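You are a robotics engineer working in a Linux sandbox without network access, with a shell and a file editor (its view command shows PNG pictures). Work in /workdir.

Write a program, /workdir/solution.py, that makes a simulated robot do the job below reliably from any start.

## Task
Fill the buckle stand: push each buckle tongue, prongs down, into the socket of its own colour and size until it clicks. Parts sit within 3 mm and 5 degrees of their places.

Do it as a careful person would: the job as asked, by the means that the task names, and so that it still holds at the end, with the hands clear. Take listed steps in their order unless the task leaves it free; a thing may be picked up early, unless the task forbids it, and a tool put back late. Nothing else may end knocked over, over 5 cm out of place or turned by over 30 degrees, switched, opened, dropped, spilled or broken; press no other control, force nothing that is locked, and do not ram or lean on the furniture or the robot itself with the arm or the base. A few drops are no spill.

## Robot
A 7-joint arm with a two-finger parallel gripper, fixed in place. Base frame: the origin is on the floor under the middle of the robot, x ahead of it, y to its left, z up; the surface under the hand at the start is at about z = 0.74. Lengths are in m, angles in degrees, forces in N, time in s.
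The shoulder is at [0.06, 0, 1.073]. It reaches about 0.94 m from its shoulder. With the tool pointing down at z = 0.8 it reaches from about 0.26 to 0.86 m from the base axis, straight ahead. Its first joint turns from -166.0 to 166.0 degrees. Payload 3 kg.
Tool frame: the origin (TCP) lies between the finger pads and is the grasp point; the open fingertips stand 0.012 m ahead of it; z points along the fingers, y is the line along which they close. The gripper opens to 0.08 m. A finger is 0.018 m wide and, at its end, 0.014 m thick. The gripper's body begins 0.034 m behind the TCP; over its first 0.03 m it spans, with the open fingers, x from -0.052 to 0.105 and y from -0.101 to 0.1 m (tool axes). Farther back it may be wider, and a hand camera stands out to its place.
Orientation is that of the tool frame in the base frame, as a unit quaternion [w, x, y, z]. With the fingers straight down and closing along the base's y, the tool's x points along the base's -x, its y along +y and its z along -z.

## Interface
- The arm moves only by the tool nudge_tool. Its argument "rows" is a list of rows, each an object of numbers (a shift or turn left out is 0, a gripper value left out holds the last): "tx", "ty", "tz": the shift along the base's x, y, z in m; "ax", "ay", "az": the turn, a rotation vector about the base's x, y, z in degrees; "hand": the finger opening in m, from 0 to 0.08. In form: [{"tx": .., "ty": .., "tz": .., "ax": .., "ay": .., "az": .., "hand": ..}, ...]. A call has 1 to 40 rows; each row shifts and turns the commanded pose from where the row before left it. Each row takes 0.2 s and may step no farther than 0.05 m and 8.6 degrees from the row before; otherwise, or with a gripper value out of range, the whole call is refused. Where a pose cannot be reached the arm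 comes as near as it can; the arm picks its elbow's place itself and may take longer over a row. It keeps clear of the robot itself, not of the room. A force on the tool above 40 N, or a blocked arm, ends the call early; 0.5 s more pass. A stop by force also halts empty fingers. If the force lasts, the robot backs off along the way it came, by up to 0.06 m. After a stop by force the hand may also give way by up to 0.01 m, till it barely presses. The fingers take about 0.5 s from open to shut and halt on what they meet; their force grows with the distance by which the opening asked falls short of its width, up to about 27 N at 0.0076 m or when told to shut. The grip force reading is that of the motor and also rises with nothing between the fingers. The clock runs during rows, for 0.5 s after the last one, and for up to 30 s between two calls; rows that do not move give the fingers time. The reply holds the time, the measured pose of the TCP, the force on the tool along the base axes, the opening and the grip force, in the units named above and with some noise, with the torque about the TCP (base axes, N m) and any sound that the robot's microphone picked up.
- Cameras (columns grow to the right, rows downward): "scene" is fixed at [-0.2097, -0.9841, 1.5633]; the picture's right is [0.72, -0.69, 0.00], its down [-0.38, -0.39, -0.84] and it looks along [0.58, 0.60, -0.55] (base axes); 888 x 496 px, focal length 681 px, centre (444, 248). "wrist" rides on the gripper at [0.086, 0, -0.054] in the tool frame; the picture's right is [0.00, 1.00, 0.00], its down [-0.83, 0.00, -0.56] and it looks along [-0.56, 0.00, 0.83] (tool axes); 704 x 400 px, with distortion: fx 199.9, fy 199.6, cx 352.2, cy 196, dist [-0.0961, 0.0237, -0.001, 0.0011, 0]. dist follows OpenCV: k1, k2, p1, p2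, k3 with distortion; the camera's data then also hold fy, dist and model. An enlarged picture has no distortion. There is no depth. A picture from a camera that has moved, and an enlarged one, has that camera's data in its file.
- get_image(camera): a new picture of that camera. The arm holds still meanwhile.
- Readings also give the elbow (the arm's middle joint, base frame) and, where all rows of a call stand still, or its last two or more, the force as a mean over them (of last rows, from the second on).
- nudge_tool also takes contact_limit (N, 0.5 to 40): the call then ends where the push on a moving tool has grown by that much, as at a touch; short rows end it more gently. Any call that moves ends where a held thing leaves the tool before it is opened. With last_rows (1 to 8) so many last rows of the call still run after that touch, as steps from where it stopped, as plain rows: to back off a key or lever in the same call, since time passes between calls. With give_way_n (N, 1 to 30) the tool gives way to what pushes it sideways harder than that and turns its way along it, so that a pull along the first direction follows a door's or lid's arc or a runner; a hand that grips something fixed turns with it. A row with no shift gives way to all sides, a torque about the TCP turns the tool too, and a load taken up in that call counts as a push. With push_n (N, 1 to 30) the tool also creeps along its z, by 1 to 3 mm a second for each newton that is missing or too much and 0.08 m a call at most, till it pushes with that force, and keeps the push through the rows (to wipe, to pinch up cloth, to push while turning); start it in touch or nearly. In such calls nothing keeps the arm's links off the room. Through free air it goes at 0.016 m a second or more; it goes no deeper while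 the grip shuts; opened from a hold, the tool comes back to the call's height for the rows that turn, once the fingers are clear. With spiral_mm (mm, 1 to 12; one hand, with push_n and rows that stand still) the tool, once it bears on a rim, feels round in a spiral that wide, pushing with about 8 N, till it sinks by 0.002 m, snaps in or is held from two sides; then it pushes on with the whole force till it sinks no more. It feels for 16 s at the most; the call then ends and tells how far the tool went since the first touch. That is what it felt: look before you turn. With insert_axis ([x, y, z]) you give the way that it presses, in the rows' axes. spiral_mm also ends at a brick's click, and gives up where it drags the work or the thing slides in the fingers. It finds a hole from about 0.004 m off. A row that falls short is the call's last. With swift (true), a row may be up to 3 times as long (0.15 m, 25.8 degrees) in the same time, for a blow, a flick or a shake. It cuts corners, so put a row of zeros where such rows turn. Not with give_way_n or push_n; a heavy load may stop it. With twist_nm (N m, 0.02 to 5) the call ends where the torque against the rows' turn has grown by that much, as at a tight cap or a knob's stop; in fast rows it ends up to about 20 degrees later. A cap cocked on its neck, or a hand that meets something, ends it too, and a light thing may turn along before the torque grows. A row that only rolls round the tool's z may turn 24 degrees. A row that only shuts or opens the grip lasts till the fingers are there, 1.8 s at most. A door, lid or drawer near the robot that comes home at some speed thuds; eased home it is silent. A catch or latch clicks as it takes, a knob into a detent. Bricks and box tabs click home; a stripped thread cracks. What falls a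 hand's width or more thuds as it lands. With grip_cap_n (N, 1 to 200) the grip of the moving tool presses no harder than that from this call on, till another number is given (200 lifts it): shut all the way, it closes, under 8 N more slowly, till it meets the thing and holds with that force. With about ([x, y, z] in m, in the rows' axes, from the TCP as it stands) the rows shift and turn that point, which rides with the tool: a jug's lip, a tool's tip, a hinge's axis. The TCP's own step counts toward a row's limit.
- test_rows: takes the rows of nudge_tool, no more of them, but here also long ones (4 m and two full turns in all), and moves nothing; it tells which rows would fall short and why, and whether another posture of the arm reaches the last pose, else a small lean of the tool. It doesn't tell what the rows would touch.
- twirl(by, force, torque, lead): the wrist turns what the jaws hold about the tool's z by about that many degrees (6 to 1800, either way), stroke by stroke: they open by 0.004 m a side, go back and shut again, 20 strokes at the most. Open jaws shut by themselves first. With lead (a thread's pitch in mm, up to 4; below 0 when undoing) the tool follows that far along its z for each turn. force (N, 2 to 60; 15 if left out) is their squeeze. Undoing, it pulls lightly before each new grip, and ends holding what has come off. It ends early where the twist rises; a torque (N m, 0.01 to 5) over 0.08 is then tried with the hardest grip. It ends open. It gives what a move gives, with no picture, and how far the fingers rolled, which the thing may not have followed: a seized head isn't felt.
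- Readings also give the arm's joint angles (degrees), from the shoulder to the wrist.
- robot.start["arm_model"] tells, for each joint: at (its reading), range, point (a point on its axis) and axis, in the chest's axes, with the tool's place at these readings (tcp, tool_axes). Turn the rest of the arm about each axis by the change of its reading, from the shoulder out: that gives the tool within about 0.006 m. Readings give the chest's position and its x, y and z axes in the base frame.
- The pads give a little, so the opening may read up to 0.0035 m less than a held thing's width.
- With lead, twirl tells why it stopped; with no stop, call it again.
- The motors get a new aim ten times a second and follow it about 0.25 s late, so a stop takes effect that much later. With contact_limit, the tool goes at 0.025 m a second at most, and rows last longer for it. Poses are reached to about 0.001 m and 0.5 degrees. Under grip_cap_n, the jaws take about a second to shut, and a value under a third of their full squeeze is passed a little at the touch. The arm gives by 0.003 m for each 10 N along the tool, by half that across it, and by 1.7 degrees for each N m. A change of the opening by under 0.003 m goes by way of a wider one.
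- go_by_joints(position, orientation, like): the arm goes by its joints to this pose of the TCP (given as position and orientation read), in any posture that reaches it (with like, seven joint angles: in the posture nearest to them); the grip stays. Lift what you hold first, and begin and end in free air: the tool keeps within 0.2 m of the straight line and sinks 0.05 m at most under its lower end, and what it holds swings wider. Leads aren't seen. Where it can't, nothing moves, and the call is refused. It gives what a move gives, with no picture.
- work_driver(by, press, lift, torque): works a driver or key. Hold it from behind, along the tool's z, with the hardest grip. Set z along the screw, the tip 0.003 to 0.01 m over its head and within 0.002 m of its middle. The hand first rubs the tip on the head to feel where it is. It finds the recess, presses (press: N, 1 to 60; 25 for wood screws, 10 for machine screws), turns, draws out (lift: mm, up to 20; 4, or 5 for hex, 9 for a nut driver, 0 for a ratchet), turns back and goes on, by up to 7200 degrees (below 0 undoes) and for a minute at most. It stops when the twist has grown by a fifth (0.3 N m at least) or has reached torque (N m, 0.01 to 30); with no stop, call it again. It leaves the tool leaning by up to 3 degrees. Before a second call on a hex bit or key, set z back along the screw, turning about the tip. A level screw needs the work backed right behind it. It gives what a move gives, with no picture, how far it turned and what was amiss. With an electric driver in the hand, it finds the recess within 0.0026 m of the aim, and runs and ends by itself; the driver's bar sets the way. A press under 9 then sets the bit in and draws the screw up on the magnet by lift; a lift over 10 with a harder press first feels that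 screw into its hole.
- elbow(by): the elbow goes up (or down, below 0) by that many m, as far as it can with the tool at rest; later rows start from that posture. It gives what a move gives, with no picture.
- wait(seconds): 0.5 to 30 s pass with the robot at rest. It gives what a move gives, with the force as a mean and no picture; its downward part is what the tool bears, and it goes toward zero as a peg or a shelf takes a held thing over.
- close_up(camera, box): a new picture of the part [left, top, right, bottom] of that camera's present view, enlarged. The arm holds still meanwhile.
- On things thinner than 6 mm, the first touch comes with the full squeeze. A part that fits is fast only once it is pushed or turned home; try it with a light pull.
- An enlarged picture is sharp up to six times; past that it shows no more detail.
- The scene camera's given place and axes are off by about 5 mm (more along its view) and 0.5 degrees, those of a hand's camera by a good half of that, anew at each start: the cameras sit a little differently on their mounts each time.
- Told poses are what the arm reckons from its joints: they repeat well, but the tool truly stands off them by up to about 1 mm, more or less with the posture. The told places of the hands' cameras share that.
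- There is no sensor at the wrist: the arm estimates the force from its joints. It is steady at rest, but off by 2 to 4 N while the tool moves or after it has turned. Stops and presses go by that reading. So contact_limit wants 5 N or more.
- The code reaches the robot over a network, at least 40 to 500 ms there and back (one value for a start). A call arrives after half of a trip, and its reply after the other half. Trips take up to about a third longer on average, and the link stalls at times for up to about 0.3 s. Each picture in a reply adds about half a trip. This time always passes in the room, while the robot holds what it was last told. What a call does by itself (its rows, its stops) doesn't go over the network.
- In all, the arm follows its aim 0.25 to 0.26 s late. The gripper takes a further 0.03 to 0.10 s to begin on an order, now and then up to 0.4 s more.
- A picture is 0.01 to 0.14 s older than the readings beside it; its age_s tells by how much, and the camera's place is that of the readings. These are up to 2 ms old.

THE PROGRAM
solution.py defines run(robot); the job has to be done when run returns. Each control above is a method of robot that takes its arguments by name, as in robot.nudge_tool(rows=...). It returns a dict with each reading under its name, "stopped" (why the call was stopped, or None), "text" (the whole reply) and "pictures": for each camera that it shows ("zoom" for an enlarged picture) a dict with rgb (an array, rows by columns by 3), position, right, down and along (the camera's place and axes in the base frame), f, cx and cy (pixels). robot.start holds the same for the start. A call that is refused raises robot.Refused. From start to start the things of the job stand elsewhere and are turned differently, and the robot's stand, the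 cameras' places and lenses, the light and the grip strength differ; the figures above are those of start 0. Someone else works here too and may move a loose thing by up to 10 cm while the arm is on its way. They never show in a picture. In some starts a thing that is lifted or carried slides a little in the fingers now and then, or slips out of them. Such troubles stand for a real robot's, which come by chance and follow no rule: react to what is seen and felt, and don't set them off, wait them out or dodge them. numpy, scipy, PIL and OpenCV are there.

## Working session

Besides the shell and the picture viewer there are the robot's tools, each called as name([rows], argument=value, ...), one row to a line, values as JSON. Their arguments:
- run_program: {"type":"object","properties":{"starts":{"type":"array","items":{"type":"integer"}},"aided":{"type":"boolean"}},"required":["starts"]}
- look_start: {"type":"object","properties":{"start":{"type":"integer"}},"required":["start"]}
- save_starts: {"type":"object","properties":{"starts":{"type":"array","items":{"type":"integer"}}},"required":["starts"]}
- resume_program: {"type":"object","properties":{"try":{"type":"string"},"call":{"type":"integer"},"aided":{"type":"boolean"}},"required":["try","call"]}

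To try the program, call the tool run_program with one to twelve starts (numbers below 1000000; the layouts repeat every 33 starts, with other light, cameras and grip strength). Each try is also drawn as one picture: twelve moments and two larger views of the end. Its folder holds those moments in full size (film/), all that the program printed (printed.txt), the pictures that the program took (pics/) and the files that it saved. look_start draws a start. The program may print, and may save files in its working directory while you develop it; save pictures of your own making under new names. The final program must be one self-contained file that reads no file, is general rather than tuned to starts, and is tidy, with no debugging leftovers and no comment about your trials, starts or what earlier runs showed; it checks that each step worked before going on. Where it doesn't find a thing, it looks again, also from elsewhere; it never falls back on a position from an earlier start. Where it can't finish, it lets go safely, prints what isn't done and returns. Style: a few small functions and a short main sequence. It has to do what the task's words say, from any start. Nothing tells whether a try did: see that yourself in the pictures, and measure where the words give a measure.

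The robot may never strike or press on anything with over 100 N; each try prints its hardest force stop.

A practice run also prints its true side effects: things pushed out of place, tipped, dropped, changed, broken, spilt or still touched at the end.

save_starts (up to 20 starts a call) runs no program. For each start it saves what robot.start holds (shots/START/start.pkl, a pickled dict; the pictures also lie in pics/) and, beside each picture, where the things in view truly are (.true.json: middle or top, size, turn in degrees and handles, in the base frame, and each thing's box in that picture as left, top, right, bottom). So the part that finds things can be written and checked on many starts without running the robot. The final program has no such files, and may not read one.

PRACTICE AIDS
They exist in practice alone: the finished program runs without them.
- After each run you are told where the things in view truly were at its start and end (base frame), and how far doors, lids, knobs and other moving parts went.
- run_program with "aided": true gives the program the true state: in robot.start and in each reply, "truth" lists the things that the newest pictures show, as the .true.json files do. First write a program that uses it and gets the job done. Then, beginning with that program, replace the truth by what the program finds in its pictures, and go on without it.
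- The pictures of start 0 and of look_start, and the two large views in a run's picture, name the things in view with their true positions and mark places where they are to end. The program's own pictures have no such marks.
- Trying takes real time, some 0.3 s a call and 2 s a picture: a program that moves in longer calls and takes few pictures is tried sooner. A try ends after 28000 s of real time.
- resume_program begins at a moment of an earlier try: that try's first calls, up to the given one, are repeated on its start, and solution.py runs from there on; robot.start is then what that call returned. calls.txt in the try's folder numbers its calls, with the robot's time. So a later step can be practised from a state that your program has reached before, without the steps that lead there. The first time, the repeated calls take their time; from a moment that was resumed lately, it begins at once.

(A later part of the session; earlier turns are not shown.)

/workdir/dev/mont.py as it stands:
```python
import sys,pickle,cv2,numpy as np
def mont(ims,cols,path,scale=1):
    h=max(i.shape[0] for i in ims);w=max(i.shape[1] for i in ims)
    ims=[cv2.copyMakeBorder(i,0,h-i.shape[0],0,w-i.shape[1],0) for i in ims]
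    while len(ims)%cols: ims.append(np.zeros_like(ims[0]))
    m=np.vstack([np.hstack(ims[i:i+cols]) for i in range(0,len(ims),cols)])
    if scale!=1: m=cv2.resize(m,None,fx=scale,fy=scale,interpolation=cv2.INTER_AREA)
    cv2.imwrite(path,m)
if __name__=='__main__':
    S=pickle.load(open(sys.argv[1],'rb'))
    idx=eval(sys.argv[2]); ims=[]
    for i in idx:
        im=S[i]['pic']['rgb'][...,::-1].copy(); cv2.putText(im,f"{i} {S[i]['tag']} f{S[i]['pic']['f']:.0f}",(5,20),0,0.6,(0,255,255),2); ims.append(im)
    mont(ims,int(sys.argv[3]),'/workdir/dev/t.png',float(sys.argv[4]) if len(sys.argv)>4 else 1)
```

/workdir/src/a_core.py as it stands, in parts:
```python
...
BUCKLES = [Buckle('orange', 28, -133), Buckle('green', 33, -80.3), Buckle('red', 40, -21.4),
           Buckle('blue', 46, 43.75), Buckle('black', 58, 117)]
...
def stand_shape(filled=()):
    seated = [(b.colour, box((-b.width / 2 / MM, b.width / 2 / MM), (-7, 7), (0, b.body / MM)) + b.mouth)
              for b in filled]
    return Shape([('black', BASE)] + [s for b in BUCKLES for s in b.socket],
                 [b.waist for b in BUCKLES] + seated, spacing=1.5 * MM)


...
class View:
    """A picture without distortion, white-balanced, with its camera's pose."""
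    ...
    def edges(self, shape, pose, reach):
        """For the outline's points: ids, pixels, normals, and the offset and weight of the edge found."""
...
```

```bash
cd /workdir; sed -n '12,200p' runs/008_start1/printed.txt | cut -c1-260 | sed 's/gap 0.0575//' | head -75; cat > dev/showfits.py <<'E'
import sys,pickle; sys.path.insert(0,'/workdir/dev')
exec(open('/workdir/src/a_core.py').read())
from mont import mont
def drawfit(v,shape,pose,im,sc):
    ids,px,n,off,w=v.edges(shape,pose,2.5)
    for p,o,ww in zip(px*sc-.5,off,w):
        cv2.circle(im,(int(p[0]*8),int(p[1]*8)),8,(0,255,255) if ww>.2 and abs(o)<1 else ((255,0,255) if ww>.2 else (255,255,255)),-1,cv2.LINE_AA,3)
if __name__=='__main__':
    S=pickle.load(open(sys.argv[1],'rb')); ims=[]; sc=float(sys.argv[4]) if len(sys.argv)>4 else 1
    print([(i,s['tag']) for i,s in enumerate(S)])
    for i in eval(sys.argv[2]):
        s=S[i]; v=View(s['pic']); im=cv2.resize(s['pic']['rgb'][...,::-1],None,fx=sc,fy=sc,interpolation=cv2.INTER_CUBIC)
        for name,P,score in s['fits']:
            drawfit(v,stand_shape() if name=='stand' else [b for b in BUCKLES if b.colour==name][0].tongue,P,im,sc)
        cv2.putText(im,f"{i} {s['tag']} f{s['pic']['f']:.0f}",(5,20),0,0.6,(0,255,255),2); ims.append(im[:int(400*sc),:int(704*sc)] if s['tag']!='scene' else cv2.resize(im,(int(704*sc),int(400*sc))))
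    mont(ims,int(sys.argv[3]),'/workdir/dev/t.png')
E
python3 dev/showfits.py runs/008_start1/shots.pkl "[0,1,2,5,6,7,8,9]" 2 1.2
```

```text
fit black score 0.91 moved [ 0.45  1.01 -0.22] [-0.18  0.15 -0.28]
postures [[  51.   35.  -14.  120.  -16.  -20.   20.]
 [  22.   39.   32.  114.   50.  -25.  -57.]
 [  55.   37.   -8.   97.  140.   -3. -131.]
 [  67.   41.  -38.  114.  -50.  -25.   62.]
 [  73.   39.  -27.  103.  122.    5. -103.]
 [  15.   37.   22.  103. -122.    5.  107.]]
joints [ 29.4  18.8   2.9 131.6  56.7  14.5  35.7] t 17.7 p [0.5532 0.2815 0.8672] err [ 0.3 -0.  -0.1] [ 0.11 -0.2  -0.24] F [0.7, 0.3, -1.2]  33.0 [27.4, 18.9, 5.1, 131.8, 55.9, 13.7, 36.3] None []
joints [ 42.8  20.   -3.4 136.1  19.1  -3.5  28.1] t 19.7 p [0.5337 0.344  0.8786] err [-0.2 -0.2 -0.2] [-0.04 -0.22  0.07] F [1.1, 1.5, -2.5]  32.9 [42.7, 20.1, -3.4, 136.3, 18.1, -3.9, 28.8] None []
joints [ 51.7  25.  -14.  135.7 -17.8 -21.5  20.4] t 21.5 p [0.5152 0.4068 0.8902] err [ 0.3 -0.2  0. ] [ 0.   -0.21  0.2 ] F [-0.7, 4.9, -2.2]  33.5 [49.3, 24.7, -10.7, 136.0, -13.7, -21.4, 15.9] None []
joints [ 51.2  34.8 -13.5 120.4 -16.3 -20.4  20.4] t 23.0 p [0.5757 0.4584 0.8903] err [-0.3  0.1  0.1] [-0.14  0.08  0.18] F [0.5, 2.9, -2.7]  33.0 [52.7, 35.1, -16.0, 120.0, -20.5, -20.4, 24.9] None []
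fit black score 0.93 moved [-2.1   0.16 -1.53] [-0.17  0.47 -0.36]
fit stand score 0.74 moved [-3.62 -1.31 -2.28] [-0.26  0.34 -0.68]
move t 25.4 p [0.5794 0.459  0.8849] err [ 0.7 -0.2  0.2] [ 0.13 -0.08 -0.09] F [0.3, 3.8, -0.9]  32.7 [52.8, 36.3, -16.1, 119.2, -19.7, -21.1, 25.1] None []
fit black score 0.92 moved [ 0.39  0.03 -0.  ] [ 0.2  -0.15  0.22]
fit stand score 0.68 moved [-0.18  0.21  0.4 ] [ 0.    0.13 -0.1 ]
move t 27.8 p [0.5792 0.4586 0.8845] err [ 0.3 -0.5 -0.3] [-0.03 -0.06 -0.16] F [0.8, 4.9, -3.2]  32.6 [54.5, 36.5, -17.6, 119.4, -18.3, -21.2, 24.8] None []
rows {'tz': -0.003} t 30.0 p [0.5788 0.4592 0.8726]  F [-2.9, 1.4, -0.4]  33.4 [54.4, 38.3, -17.5, 118.8, -17.9, -22.4, 24.7] None []
rows {'tz': -0.002} t 31.1 p [0.5787 0.4592 0.8707]  F [-2.0, 2.4, -0.6]  32.6 [54.4, 38.5, -17.5, 118.7, -17.8, -22.6, 24.7] None []
   shoulder [-0.1 -0.1 32.3] F [ 3.1287  0.0346 -0.5747]
rows {'tz': -0.002} t 32.1 p [0.5784 0.4594 0.8682]  F [-3.4, 1.9, -0.8]  33.5 [54.5, 38.9, -17.5, 118.6, -17.6, -22.9, 24.6] None []
   shoulder [ 0.3 -0.  29.8] F [ 3.6281  1.4363 -0.7644]
rows {'tz': -0.002} t 33.2 p [0.5786 0.4593 0.8668]  F [-2.4, 1.7, -2.3]  33.0 [54.5, 39.1, -17.5, 118.5, -17.5, -22.9, 24.6] None []
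   shoulder [ 0.1 -0.1 28.4] F [ 2.8529  0.7948 -2.2736]
rows {'tz': -0.002} t 34.3 p [0.5787 0.4594 0.8645]  F [-1.8, 1.7, -0.4]  33.6 [54.5, 39.5, -17.5, 118.4, -17.4, -23.1, 24.6] None []
   shoulder [ 0.2 -0.2 26.1] F [ 2.4583  0.3214 -0.3788]
rows {'tz': -0.002} t 35.4 p [0.5787 0.4594 0.8628]  F [-1.3, 0.2, -0.8]  32.9 [54.5, 39.8, -17.6, 118.3, -17.3, -23.3, 24.6] None []
   shoulder [ 0.2 -0.2 24.4] F [ 0.9833  0.8843 -0.7882]
rows {'tz': -0.002} t 36.4 p [0.5788 0.4594 0.8607]  F [-1.9, 2.1, -0.3]  32.9 [54.6, 40.1, -17.6, 118.2, -17.2, -23.5, 24.6] None []
   shoulder [ 0.1 -0.3 22.3] F [ 2.8306  0.1455 -0.2766]
rows {'tz': -0.002} t 37.5 p [0.5789 0.4594 0.8587]  F [-2.0, 1.4, -0.4]  33.3 [54.6, 40.4, -17.6, 118.0, -17.1, -23.7, 24.6] None []
   shoulder [ 0.1 -0.4 20.3] F [ 2.3523  0.666  -0.3781]
rows {'tz': -0.002} t 38.5 p [0.5786 0.4593 0.8565]  F [-2.7, 0.8, -0.6]  33.2 [54.6, 40.7, -17.6, 117.9, -17.0, -23.8, 24.5] None []
   shoulder [ 0.2 -0.1 18.1] F [ 2.3317  1.5886 -0.5741]
rows {'tz': -0.002} t 39.6 p [0.5789 0.4595 0.8546]  F [-2.2, 2.0, 0.7]  32.6 [54.6, 41.0, -17.6, 117.8, -16.8, -24.0, 24.5] None []
   shoulder [ 0.2 -0.4 16.2] F [2.9348 0.4366 0.7256]
rows {'tz': -0.002} t 40.6 p [0.5786 0.4594 0.8525]  F [-2.3, 1.9, -1.7]  32.8 [54.6, 41.3, -17.6, 117.7, -16.7, -24.2, 24.5] None []
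   shoulder [ 0.3 -0.1 14.1] F [ 2.9398  0.5881 -1.6738]
rows {'tz': -0.002} t 41.7 p [0.5789 0.4592 0.8502]  F [-2.1, 1.2, -0.2]  32.4 [54.7, 41.6, -17.6, 117.5, -16.6, -24.4, 24.5] None []
   shoulder [-0.  -0.2 11.8] F [ 2.259   0.869  -0.1779]
rows {'tz': -0.002} t 42.8 p [0.579  0.4594 0.8491]  F [-3.2, 1.4, 0.0]  33.1 [54.7, 41.8, -17.6, 117.5, -16.5, -24.5, 24.5] None []
   shoulder [ 0.  -0.4 10.7] F [3.1078 1.5939 0.0322]
rows {'tz': -0.002} t 43.8 p [0.5788 0.4595 0.8466]  F [-2.1, -0.2, -0.4]  32.8 [54.7, 42.2, -17.6, 117.3, -16.4, -24.7, 24.5] None []
   shoulder [ 0.3 -0.3  8.2] F [ 1.176   1.7552 -0.3827]
rows {'tz': -0.002} t 44.8 p [0.5791 0.4595 0.8447]  F [-1.9, 0.9, -1.0]  32.9 [54.7, 42.5, -17.6, 117.2, -16.3, -24.8, 24.4] None []
   shoulder [ 0.1 -0.5  6.3] F [ 1.9066  0.9074 -0.9806]
rows {'tz': -0.002} t 45.8 p [0.5789 0.4593 0.8427]  F [-2.4, 1.1, -0.1]  33.1 [54.7, 42.8, -17.6, 117.1, -16.2, -25.0, 24.4] None []
   shoulder [ 0.1 -0.2  4.3] F [ 2.3704  1.1642 -0.0757]
rows {'tz': -0.002} t 46.8 p [0.579  0.4593 0.8405]  F [-1.7, 0.1, -0.9]  33.0 [54.7, 43.1, -17.6, 116.9, -16.1, -25.2, 24.4] None []
   shoulder [ 0.  -0.3  2.1] F [ 1.1595  1.2578 -0.8851]
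rows {'tz': -0.002} t 47.9 p [0.5791 0.4595 0.8399]  F [-0.8, 0.6, 2.5]  32.7 [54.7, 43.3, -17.6, 116.9, -16.0, -25.3, 24.4] None []
   shoulder [ 0.2 -0.5  1.5] F [0.9505 0.2292 2.5088]
rows {'tz': -0.002} t 48.9 p [0.5786 0.4596 0.8388]  F [-0.3, 1.0, 4.7]  32.8 [54.7, 43.4, -17.5, 116.8, -15.9, -25.5, 24.4] None ['heard: snap']
   shoulder [ 0.6 -0.2  0.4] F [ 0.9266 -0.421   4.7058]
rows {'tz': -0.002} t 50.0 p [0.5786 0.4596 0.8388]  F [-2.7, -0.7, 7.4]  33.0 [54.6, 43.4, -17.5, 116.8, -16.0, -25.5, 24.4] None []
   shoulder [ 0.6 -0.2  0.4] F [1.1053 2.5011 7.4204]
rows {'tz': -0.002} t 51.1 p [0.5786 0.4596 0.8388]  F [-3.5, -1.6, 10.8]  32.9 [54.6, 43.4, -17.5, 116.8, -15.9, -25.5, 24.4] None []
   shoulder [ 0.6 -0.2  0.4] F [ 0.8865  3.6746 10.8241]
rows {'tz': -0.002} t 52.2 p [0.5787 0.4596 0.8388]  F [-3.6, -1.5, 14.6]  33.1 [54.6, 43.5, -17.5, 116.8, -15.8, -25.7, 24.4] None []
   shoulder [ 0.6 -0.3  0.5] F [ 0.9966  3.6718 14.6251]
rows {'tz': -0.002} t 53.2 p [0.5787 0.4596 0.8387]  F [-4.1, -2.1, 17.8]  33.0 [54.7, 43.6, -17.5, 116.8, -15.7, -25.9, 24.3] None []
   shoulder [ 0.6 -0.4  0.4] F [ 0.8222  4.4241 17.8273]
rows {'tz': -0.002} t 54.3 p [0.5787 0.4596 0.8387]  F [-4.3, -2.7, 21.5]  33.1 [54.8, 43.7, -17.7, 116.8, -15.5, -26.1, 24.3] None []
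   shoulder [ 0.5 -0.4  0.4] F [ 0.4541  4.9418 21.5268]
rows {'tz': -0.002} t 55.4 p [0.5787 0.4596 0.8386]  F [-5.5, -3.6, 24.6]  32.8 [54.9, 43.9, -17.8, 116.7, -15.4, -26.4, 24.2] None []
   shoulder [ 0.5 -0.5  0.4] F [ 0.4906  6.4266 24.6339]
rows {'tz': -0.002} t 56.4 p [0.5787 0.4596 0.8385]  F [-6.5, -4.0, 28.3]  32.8 [55.0, 44.0, -17.9, 116.7, -15.1, -26.8, 24.1] None []
   shoulder [ 0.5 -0.6  0.3] F [ 0.7832  7.4376 28.3409]
rows {'tz': -0.002} t 57.5 p [0.5787 0.4596 0.8384]  F [-4.5, -3.9, 31.6]  33.2 [55.3, 44.2, -18.1, 116.7, -14.8, -27.2, 24.1] None []
   shoulder [ 0.5 -0.6  0.3] F [-0.4303  5.8101 31.624 ]
move t 59.7 p [0.5788 0.4597 0.8383] err [ 0.1  0.1 -3.1] [0. 0. 0.] F [-2.9, -0.4, 25.7]  33.0 [55.3, 44.2, -18.1, 116.8, -14.8, -27.2, 24.0] None []
rows {'tz': 0.001} t 61.5 p [0.5788 0.4597 0.8384]  F [-1.7, -0.9, 15.6]  33.1 [55.2, 44.1, -18.0, 116.8, -14.9, -27.0, 24.0] None []
rows {'hand': 0.066} t 63.1 p [0.5788 0.4597 0.8384]  F [-0.9, 0.0, -1.1] gap 0.0665 0.1 [55.2, 44.0, -18.0, 116.9, -14.8, -27.1, 23.9] None ['mean force: [-0.96, -0.24, -0.58]']
move t 64.5 p [0.5498 0.4359 0.8628] err [ -1.   -0.7 -10. ] [-0.65  0.92  0.14] F [0.4, 0.0, -3.3] gap 0.0665 0.1 [57.4, 36.6, -19.6, 126.3, -14.6, -27.8, 22.5] None []
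move t 66.2 p [0.5116 0.4043 0.9128] err [0.5 0.  0.2] [-0.2  -0.19  0.  ] F [-0.3, 0.3, -1.8] gap 0.0665 0.1 [62.7, 24.2, -23.8, 138.7, -12.4, -27.2, 18.5] None []
[(0, 'pre'), (1, 'gripped'), (2, 'lifted'), (3, 'hover'), (4, 'stand'), (5, 'hover'), (6, 'stand'), (7, 'scene'), (8, 'pushed'), (9, 'scene')]
```

View /workdir/dev/t.png

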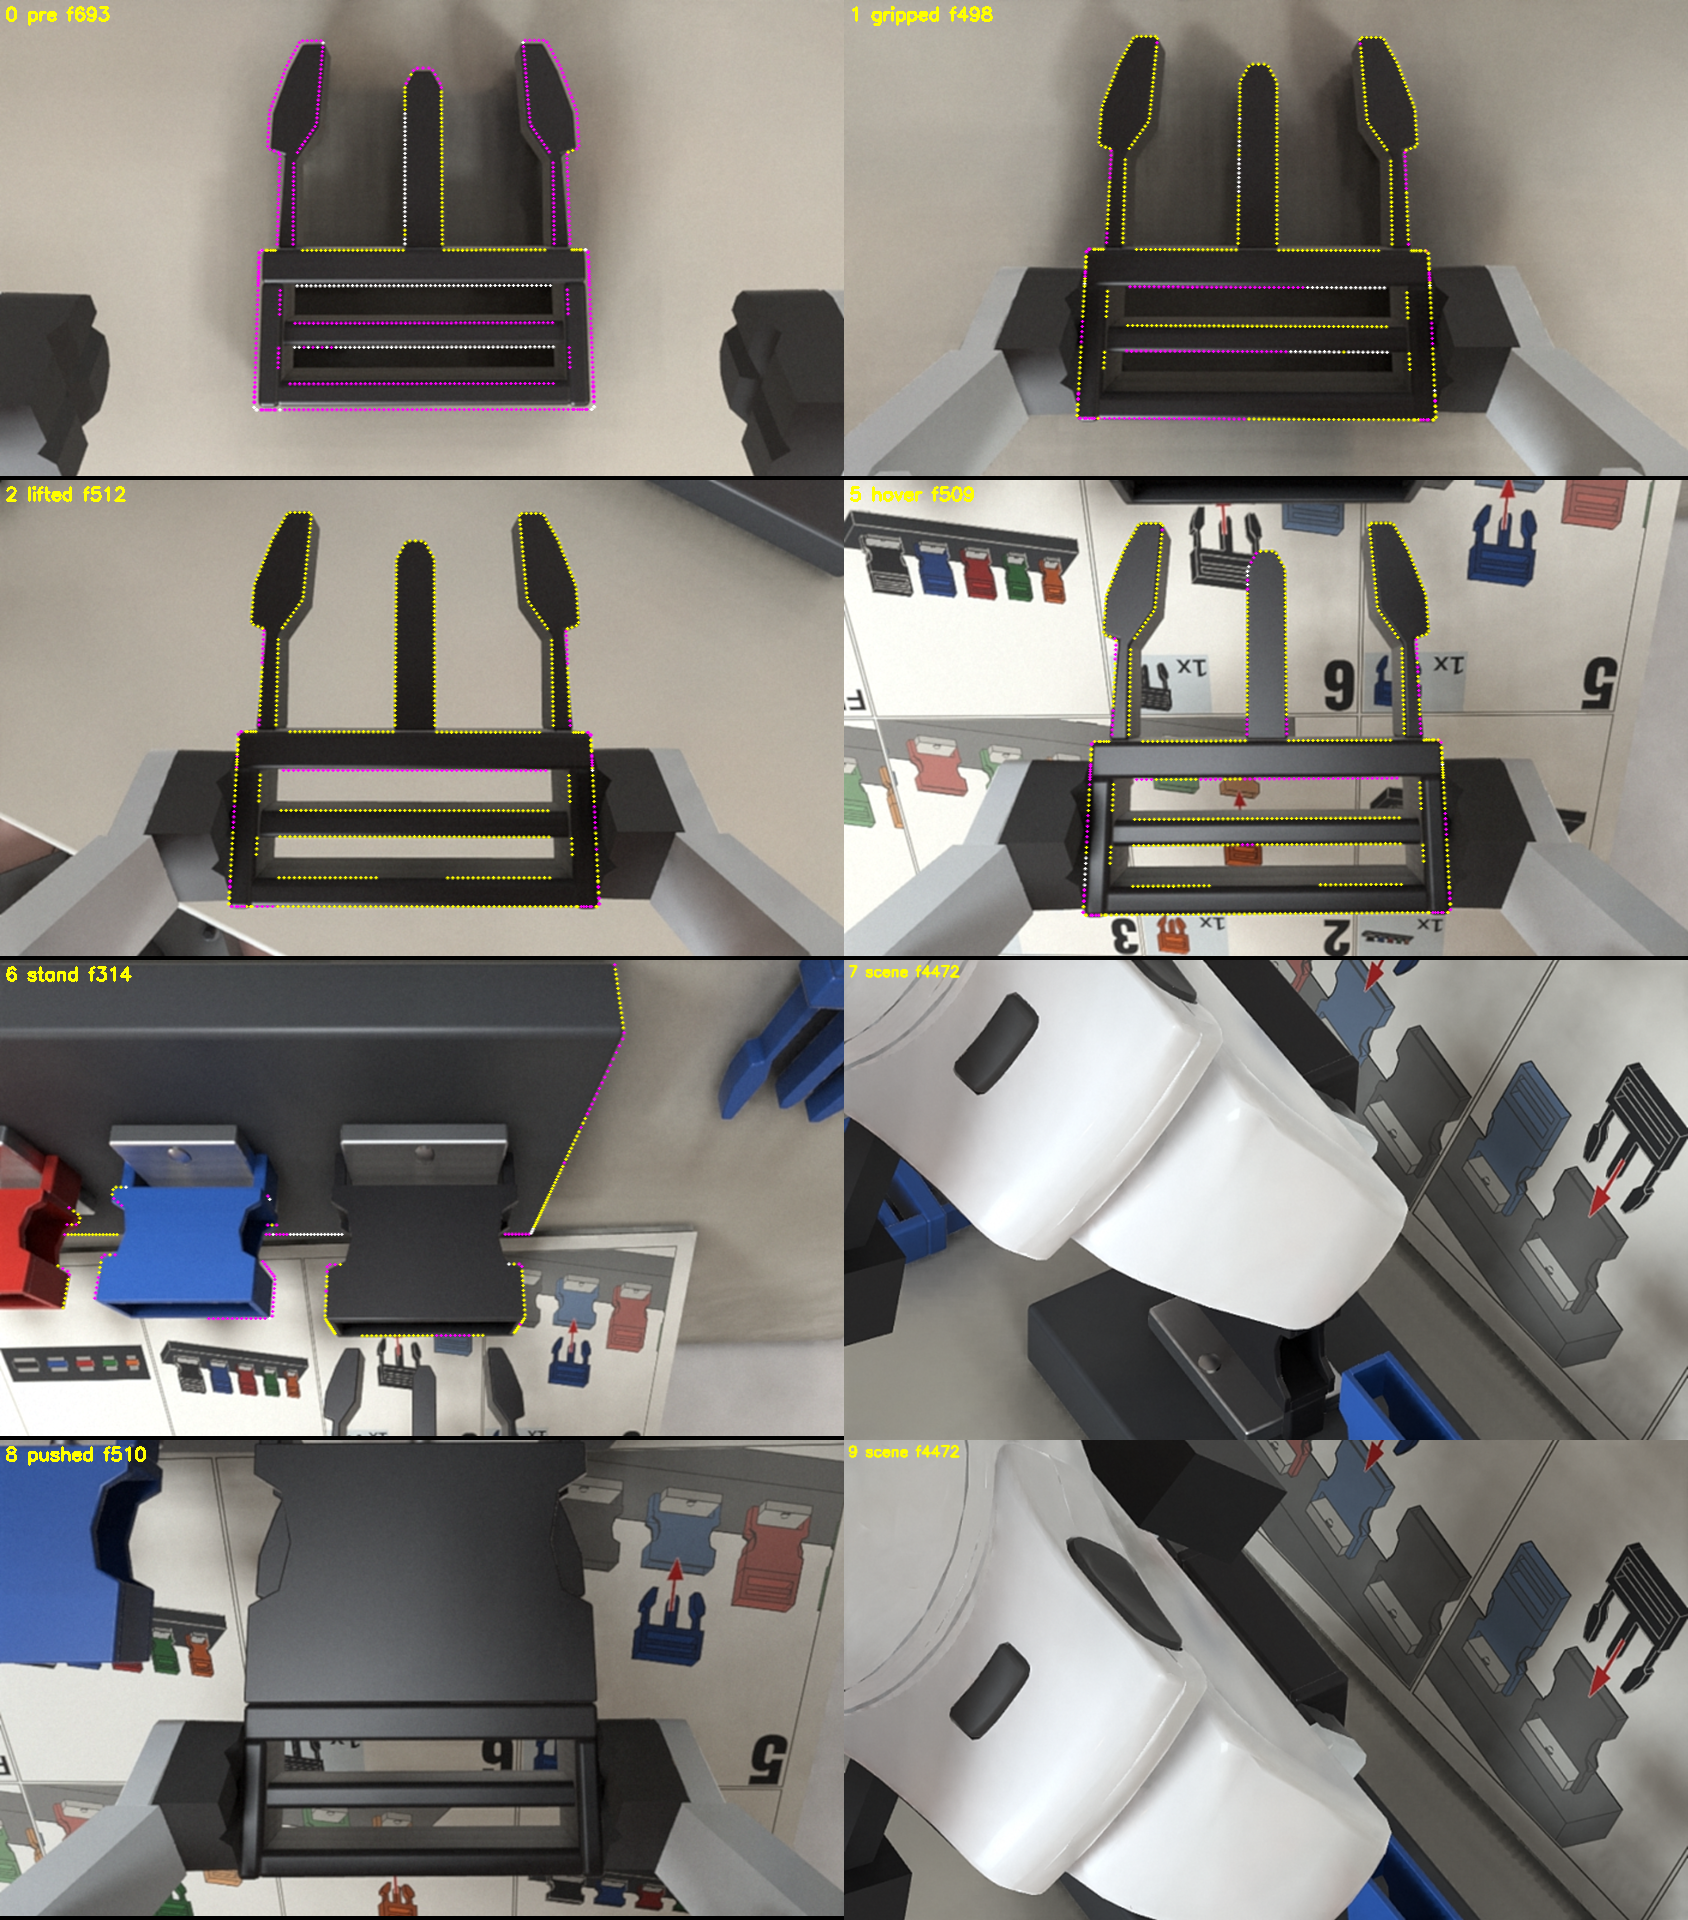

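```bash
cd /workdir; ls -la . src dev runs; cat src/a_core.py
```

```text
.:
total 56
drwxr-xr-x  8 agent agent  4096 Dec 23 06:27 .
drwxr-xr-x 22 root  root   4096 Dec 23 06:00 ..
drwxr-xr-x  2 agent agent  4096 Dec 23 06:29 dev
drwxr-xr-x  2 agent agent  4096 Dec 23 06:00 pics
drwxr-xr-x  8 agent agent  4096 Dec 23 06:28 runs
drwxr-xr-x 35 agent agent  4096 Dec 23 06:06 shots
-rw-r--r--  1 agent agent 21240 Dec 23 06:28 solution.py
drwxr-xr-x  2 agent agent  4096 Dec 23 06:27 src
drwxr-xr-x  3 agent agent  4096 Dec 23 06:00 start0

dev:
total 15732
drwxr-xr-x 2 agent agent    4096 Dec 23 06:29 .
drwxr-xr-x 8 agent agent    4096 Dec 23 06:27 ..
-rw-r--r-- 1 agent agent    2872 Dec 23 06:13 base.py
-rw-r--r-- 1 agent agent    4868 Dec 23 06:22 eng.py
-rw-r--r-- 1 agent agent    6359 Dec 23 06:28 exp.py
-rw-r--r-- 1 agent agent    2936 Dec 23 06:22 fit_stand.py
-rw-r--r-- 1 agent agent    3846 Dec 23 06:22 fit_tongue.py
-rw-r--r-- 1 agent agent    1246 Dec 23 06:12 handgeo.py
-rw-r--r-- 1 agent agent    1657 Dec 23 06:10 kin.py
-rw-r--r-- 1 agent agent    1677 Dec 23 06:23 leaf.py
-rw-r--r-- 1 agent agent     822 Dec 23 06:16 mont.py
-rw-r--r-- 1 agent agent    1554 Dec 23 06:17 ortho.py
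-rw-r--r-- 1 agent agent    1116 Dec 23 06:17 plotlay.py
-rw-r--r-- 1 agent agent    1342 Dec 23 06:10 reach.py
-rw-r--r-- 1 agent agent     804 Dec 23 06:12 reach2.py
-rw-r--r-- 1 agent agent    1026 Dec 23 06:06 sheet.py
-rw-r--r-- 1 agent agent 3345236 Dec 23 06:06 sheet0.png
-rw-r--r-- 1 agent agent 3360393 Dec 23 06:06 sheet1.png
-rw-r--r-- 1 agent agent 2428988 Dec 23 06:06 sheet2.png
-rw-r--r-- 1 agent agent    1118 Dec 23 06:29 showfits.py
-rw-r--r-- 1 agent agent 4073747 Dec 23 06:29 t.png
-rw-r--r-- 1 agent agent 2805770 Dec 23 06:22 t2.png
-rw-r--r-- 1 agent agent     656 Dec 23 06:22 tongue_x.npy

runs:
total 32
drwxr-xr-x 8 agent agent 4096 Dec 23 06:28 .
drwxr-xr-x 8 agent agent 4096 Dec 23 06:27 ..
drwxr-xr-x 3 agent agent 4096 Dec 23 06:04 002_start1
drwxr-xr-x 4 agent agent 4096 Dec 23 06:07 004_start1
drwxr-xr-x 4 agent agent 4096 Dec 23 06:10 005_start1
drwxr-xr-x 4 agent agent 4096 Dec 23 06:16 006_start4
drwxr-xr-x 4 agent agent 4096 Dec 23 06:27 007_start1
drwxr-xr-x 4 agent agent 4096 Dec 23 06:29 008_start1

src:
total 24
drwxr-xr-x 2 agent agent  4096 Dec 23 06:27 .
drwxr-xr-x 8 agent agent  4096 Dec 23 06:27 ..
-rw-r--r-- 1 agent agent 14881 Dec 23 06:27 a_core.py
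"""Fill the buckle stand.

The tongues lie flat and have to go in prongs down.  Each is gripped across its body with the
hand leaning 45 degrees, so that a quarter turn sets it upright with the hand leaning clear of the
stand.  Tongue and socket are then measured in the same hand-camera pictures, by fitting their
outlines, and the tongue is pushed home.  Poses are 4 x 4 matrices; lengths are in metres.
"""
import itertools

import cv2
import numpy as np
from scipy.ndimage import gaussian_filter1d, map_coordinates
from scipy.optimize import least_squares
from scipy.spatial import ConvexHull
from scipy.spatial.transform import Rotation

MM = 0.001
TABLE = 0.74
UP = np.array([0.0, 0.0, 1.0])
inv, norm = np.linalg.inv, np.linalg.norm


class Trouble(Exception):
    """A step did not work."""


# ---------------------------------------------------------------- geometry

def frame(place=(0, 0, 0), turn=(0, 0, 0)):
    """The pose at a place, turned by a rotation vector in degrees."""
    pose = np.eye(4)
    pose[:3, :3] = cv2.Rodrigues(np.radians(np.array(turn, float)))[0]
    pose[:3, 3] = place
    return pose


def apply(pose, points):
    return np.asarray(points) @ pose[:3, :3].T + pose[:3, 3]


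def raised(pose, height):
    return frame(UP * height) @ pose


def turn_between(a, b):
    """The rotation vector, in base axes and degrees, that takes pose a to pose b."""
    return Rotation.from_matrix(b[:3, :3] @ a[:3, :3].T).as_rotvec(degrees=True)


def box(x, y, z):
    """The corners of a box with limits in mm."""
    return np.array(list(itertools.product(x, y, z))) * MM


def slab(outline, half):
    """The corners of a plate with an (x, z) outline and a half thickness in mm."""
    return np.array([(x, y, z) for x, z in outline for y in (-half, half)]) * MM


class Shape:
    """Convex solids (colour, corners), with points along the edges of the traced ones."""

    def __init__(self, traced, plain=(), spacing=MM):
        self.solids = list(traced) + list(plain)
        self.corners = np.vstack([corners for _, corners in self.solids])
        hulls = [ConvexHull(corners) for _, corners in self.solids]
        self.faces = [np.unique(hull.equations.round(7), axis=0) for hull in hulls]
        rows = []
        for index, hull in enumerate(hulls[:len(traced)]):
            for face, slot in np.ndindex(hull.neighbors.shape):
                other = hull.neighbors[face, slot]
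                one, two = hull.equations[[face, other], :3]
                if other > face and one @ two < 0.9999:
                    a, b = hull.points[np.delete(hull.simplices[face], slot)]
                    count = int(norm(b - a) / spacing)
                    rows += [[index, *(a + (b - a) * (k + 0.5) / count), *(b - a), *one, *two]
                             for k in range(count)]
        rows = np.array(rows)
        self.owner = rows[:, 0].astype(int)
        self.points, self.along, self.one, self.two = np.split(rows[:, 1:], 4, axis=1)
        self.colours = np.array([colour for colour, _ in self.solids])[self.owner]

    def outline(self, eye):
        """The edge points where a colour ends as seen from the eye, and their outward directions."""
        rays = self.points - eye
        one, two = (-(rays * n).sum(1) / norm(rays, axis=1) for n in (self.one, self.two))
        # A face seen at a glancing angle mirrors its surroundings and so counts as not seen.
        ids = np.flatnonzero((np.maximum(one, two) > 0.33) & (np.minimum(one, two) < 0.25))
        front = np.where((one > two)[ids, None], self.one[ids], self.two[ids])
        back = (self.one + self.two)[ids] - front
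        back -= front * (back * front).sum(1)[:, None]
        out = np.cross(rays[ids], self.along[ids])
        out *= (np.sign((out * back).sum(1)) / norm(out, axis=1))[:, None]
        rays, seen = rays[ids] + out * 0.6 * MM, np.ones(len(ids), bool)
        for index, faces in enumerate(self.faces):
            slope = rays @ faces[:, :3].T + 1e-12
            hit = -(faces[:, :3] @ eye + faces[:, 3]) / slope
            enter = np.where(slope < 0, hit, -np.inf).max(1)
            crossed = (enter < np.where(slope > 0, hit, np.inf).min(1)) & (self.owner[ids] != index)
            seen &= ~(crossed & ((enter < 1.002) | (self.colours[ids] == self.solids[index][0])))
        return ids[seen], out[seen]


# ---------------------------------------------------------------- the parts

class Buckle:
    """One buckle size.  Tongue axes: x across, y through, z from the shoulder away from the prongs."""

    def __init__(self, colour, width, slot):
        k, h = (width - 40) / 18, width / 2
        self.colour, self.width = colour, width * MM
        half, body, prong, barb = 6.25 + 0.93 * k, 24.2 + 2.4 * k, 30 + 8.4 * k, 12.95 + 3.5 * k
        rim, wall = 73.5 + 9 * k, 6.65 + 0.95 * k
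        self.thick, self.body, self.prong = (13.5 + 2 * k) * MM, body * MM, prong * MM
        self.mouth = np.array([slot, 0, rim]) * MM
        guide = [(2.56 + 0.8 * k, 1), (2.56 + 0.8 * k, -23.15 - 6.6 * k), (1.17 + 0.4 * k, -25.85 - 7.2 * k)]
        stem = [(h - 2.72, 1), (h - 5.6, 1), (h - 5.26, -barb - 1), (h - 2.72, -barb - 1)]
        head = [(h - 5.26, -barb), (h - 0.46, -14.25 - 3.9 * k), (h - 0.58, -19.55 - 5.35 * k),
                (h - 3.38, -26 - 7.3 * k), (h - 5.95, -prong), (h - 8.95 - 1.3 * k, -prong),
                (h - 8.2 - 1.1 * k, -17.85 - 4.7 * k)]
        side = [box((h - 3.9, h), (-half, half), (0, body)), slab(stem, 3.95 + 0.8 * k), slab(head, 3.95 + 0.8 * k)]
        solids = [box((-h, h), (-half, half), (0, 6.1)), box((-h, h), (-half, half), (body - 4.2, body)),
                  box((2 - h, h - 2), (-5.7, 5.7), (11.35 + 1.2 * k, 15.6 + k)),
                  slab(guide + [(-x, z) for x, z in guide], 4.2 + k)] + side + [s * (-1, 1, 1) for s in side]
        self.tongue = Shape([(colour, s) for s in solids], spacing=0.8 * MM)
        across, through, waist = (slot - h, slot + h), (-wall, wall), h - 4 - 0.6 * k
        self.socket = [(colour, box(across, through, (rim - barb - 0.5, rim))),
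                       (colour, box(across, through, (38.9, 42.3)))]
        self.waist = (colour, box((slot - waist, slot + waist), through, (24, rim - barb)))


BUCKLES = [Buckle('orange', 28, -133), Buckle('green', 33, -80.3), Buckle('red', 40, -21.4),
           Buckle('blue', 46, 43.75), Buckle('black', 58, 117)]
BASE = box((-164.7, 164.7), (-39.3, 39.3), (0, 24.3))


def stand_shape(filled=()):
    seated = [(b.colour, box((-b.width / 2 / MM, b.width / 2 / MM), (-7, 7), (0, b.body / MM)) + b.mouth)
              for b in filled]
    return Shape([('black', BASE)] + [s for b in BUCKLES for s in b.socket],
                 [b.waist for b in BUCKLES] + seated, spacing=1.5 * MM)


# ---------------------------------------------------------------- pictures

TINTS = {'orange': (1, 0, -1), 'green': (-0.6, 1, -0.4), 'red': (1, -0.8, -0.2), 'blue': (-0.8, -0.2, 1)}


class View:
    """A picture without distortion, white-balanced, with its camera's pose."""

    def __init__(self, picture, correction=np.eye(4)):
        self.picture = picture
        self.pose = frame(picture['position'])
        self.pose[:3, :3] = Rotation.from_matrix(
            np.c_[picture['right'], picture['down'], picture['along']]).as_matrix()
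        self.pose = self.pose @ correction
        self.focal, self.centre = picture['f'], np.array([picture['cx'], picture['cy']])
        rgb = cv2.GaussianBlur(picture['rgb'].astype('f4'), (0, 0), 0.8)
        some = rgb[::4, ::4].reshape(-1, 3)
        paleness = 2 * some.min(1) - some.max(1)
        self.rgb = rgb * (0.6 / np.median(some[paleness >= np.percentile(paleness, 60)], axis=0).clip(1))
        self.light = self.rgb.mean(2)
        self.size = np.array(self.light.shape[::-1])
        self.maps = {}

    def strength(self, colour):
        """A map that is high on things of this colour, whatever their shading."""
        if colour not in self.maps:
            if colour in TINTS:
                self.maps[colour] = 0.5 * (self.rgb @ np.float32(TINTS[colour])) / (self.light + 0.12)
            else:
                self.maps[colour] = np.log(self.light + 0.06) * (0.35 if colour == 'white' else -0.35)
        return self.maps[colour]

    def project(self, pose, points):
        seen = apply(inv(self.pose) @ pose, points)
        return seen[:, :2] / seen[:, 2:].clip(0.01) * self.focal + self.centre

    def edges(self, shape, pose, reach):
        """For the outline's points: ids, pixels, normals, and the offset and weight of the edge found."""
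        ids, out = shape.outline((inv(pose) @ self.pose)[:3, 3])
        pixels = self.project(pose, shape.points[ids])
        inside = ((pixels > 3) & (pixels < self.size - 3)).all(1)
        ids, out, pixels = ids[inside], out[inside], pixels[inside]
        normals = (self.project(pose, shape.points[ids] + shape.along[ids] * 0.001) - pixels)[:, ::-1] * (1, -1)
        outward = self.project(pose, shape.points[ids] + out * 0.1 * MM) - pixels
        normals *= (np.sign((normals * outward).sum(1)) / norm(normals, axis=1).clip(1e-9))[:, None]
        steps = np.arange(-reach - 2, reach + 2.1, 0.5)
        probes = pixels[:, None] + steps[:, None] * normals[:, None] - 0.5
        profile = np.zeros(probes.shape[:2])
        for colour in set(shape.colours[ids]):
            own = shape.colours[ids] == colour
            profile[own] = map_coordinates(self.strength(colour), [probes[own, :, 1], probes[own, :, 0]],
                                           order=1, mode='nearest')
        fall = -2 * gaussian_filter1d(profile, 1.5, axis=1, order=1)
        before, here, after = fall[:, :-2], fall[:, 1:-1], fall[:, 2:]
        merit = ((here >= before) & (here > after)) * here.clip(0, 0.08) * np.exp(-0.5 * (steps[1:-1] / reach) ** 2)
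        best = np.arange(len(ids)), merit.argmax(1)
        bend = np.minimum(before - 2 * here + after, -1e-9)[best]
        offsets = steps[1:-1][best[1]] + 0.25 * ((before - after)[best] / bend).clip(-1, 1)
        weights = ((here[best] - 0.01) / 0.04).clip(0, 1) * (merit[best] > 0)
        return ids, pixels, normals, offsets, weights


def fit(view, shape, pose, free, reach=12):
    """Move the pose until the shape's outline lies on the picture's edges.

    free gives, per own axis of the shape, how far it may plausibly shift (mm) and turn (degrees);
    reach is the first search range in pixels.  Returns the pose and the share of the outline matched.
    """
    units, moved = np.array(free) * [MM, MM, MM, 1, 1, 1], np.zeros(6)
    nudges = [frame(step[:3], step[3:]) for step in np.diag(units) * 1e-3]
    for span in np.repeat(np.geomspace(reach, 2.5, 4), 3):
        ids, pixels, normals, offsets, weights = view.edges(shape, pose, span)
        if weights.sum() < 15:
            return pose, 0.0
        slopes = np.array([((view.project(pose @ nudge, shape.points[ids]) - pixels) * normals).sum(1) * 1e3
                           for nudge in nudges] + [np.full(len(ids), 0.5)]).T
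        trust = weights / (1 + (offsets / (0.3 * span)) ** 2) / span ** 2
        step = np.linalg.solve(slopes.T @ (slopes * trust[:, None]) + np.eye(7),
                               slopes.T @ (trust * offsets) - np.r_[moved, 0])[:6]
        moved += step
        pose = pose @ frame((step * units)[:3], (step * units)[3:])
    return pose, float(np.mean((weights > 0.2) & (np.abs(offsets) < 1.5)))


# ---------------------------------------------------------------- the arm

def hand_spheres(gap):
    """Spheres (x, y, z, radius) in tool axes that cover the fingers, the hand and its camera."""
    finger = gap / 2 / MM
    spheres = [(93, 0, -64, 20), (55, 0, -80, 12), (0, 0, -130, 46), (0, 0, -185, 58)]
    for side in (-1, 1):
        spheres += [(0, side * (finger + 7), 1, 10), (0, side * (finger + 17), -22, 12), (-45, side * 11, -53, 9),
                    (0, side * 80, -118, 30), (0, side * 91, -46, 15)]
        spheres += [(0, side * y, z, r) for y in (12, 36, 60, 82) for z, r in ((-56, 23), (-82, 27))]
    return np.array(spheres) * MM


class Kinematics:
    """Forward and inverse kinematics from the robot's own arm model; angles in degrees."""

    def __init__(self, start):
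        model, chest = start['arm_model'], frame(start['chest position'])
        chest[:3, :3] = np.transpose(start['chest axes'])
        self.at, (self.low, self.high) = np.array(model['at']), np.transpose(model['range'])
        self.points, self.axes = apply(chest, model['point']), np.array(model['axis']) @ chest[:3, :3].T
        self.axes /= norm(self.axes, axis=1)[:, None]
        self.tool = frame(model['tcp'])
        self.tool[:3, :3] = Rotation.from_matrix(np.transpose(model['tool_axes'])).as_matrix()
        self.tool = chest @ self.tool

    def forward(self, joints):
        """The tool's pose, and a point and the axis of each joint."""
        turns = Rotation.from_rotvec(self.axes * (joints - self.at)[:, None], degrees=True).as_matrix()
        pose, points, axes = np.eye(4), [], []
        for turn, point, axis in zip(turns, self.points, self.axes):
            points.append(pose[:3, :3] @ point + pose[:3, 3])
            axes.append(pose[:3, :3] @ axis)
            pose[:3, :3] = pose[:3, :3] @ turn
            pose[:3, 3] = points[-1] - pose[:3, :3] @ point
        return pose @ self.tool, np.array(points), np.array(axes)

    def solve(self, goal, joints, margin=8, stiffness=0.3):
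        """Joint angles near the given ones that reach the goal, or None.  Stiffness 0: its place only."""
        low, high = self.low + margin, self.high - margin
        for _ in range(40):
            pose, points, axes = self.forward(joints)
            error = np.r_[goal[:3, 3] - pose[:3, 3], stiffness * np.radians(turn_between(pose, goal))]
            if norm(error) < 0.5 * MM:
                return joints
            slopes = np.vstack([np.cross(axes, pose[:3, 3] - points).T, stiffness * axes.T])
            for _ in range(2):
                step = np.degrees(slopes.T @ np.linalg.solve(slopes @ slopes.T + 4e-4 * np.eye(6), error))
                slopes[:, ((joints <= low) & (step < 0)) | ((joints >= high) & (step > 0))] = 0
            joints = (joints + step * min(1, 25 / max(np.abs(step).max(), 1e-6))).clip(low, high)
        return None

    def postures(self, goal):
        """The different elbow-up postures that reach the goal."""
        heading, found = np.degrees(np.arctan2(goal[1, 3], goal[0, 3] - self.points[0, 0])), []
        for forearm, roll in itertools.product((0, 75, -75, 145, -145), (30, -140)):
            joints = self.solve(goal, np.array([heading, 30, 0, 115, forearm, 25, roll], float))
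            if joints is not None and abs(joints[2]) < 75 and all(np.abs(joints - j).max() > 25 for j in found):
                found.append(joints)
        return found
```

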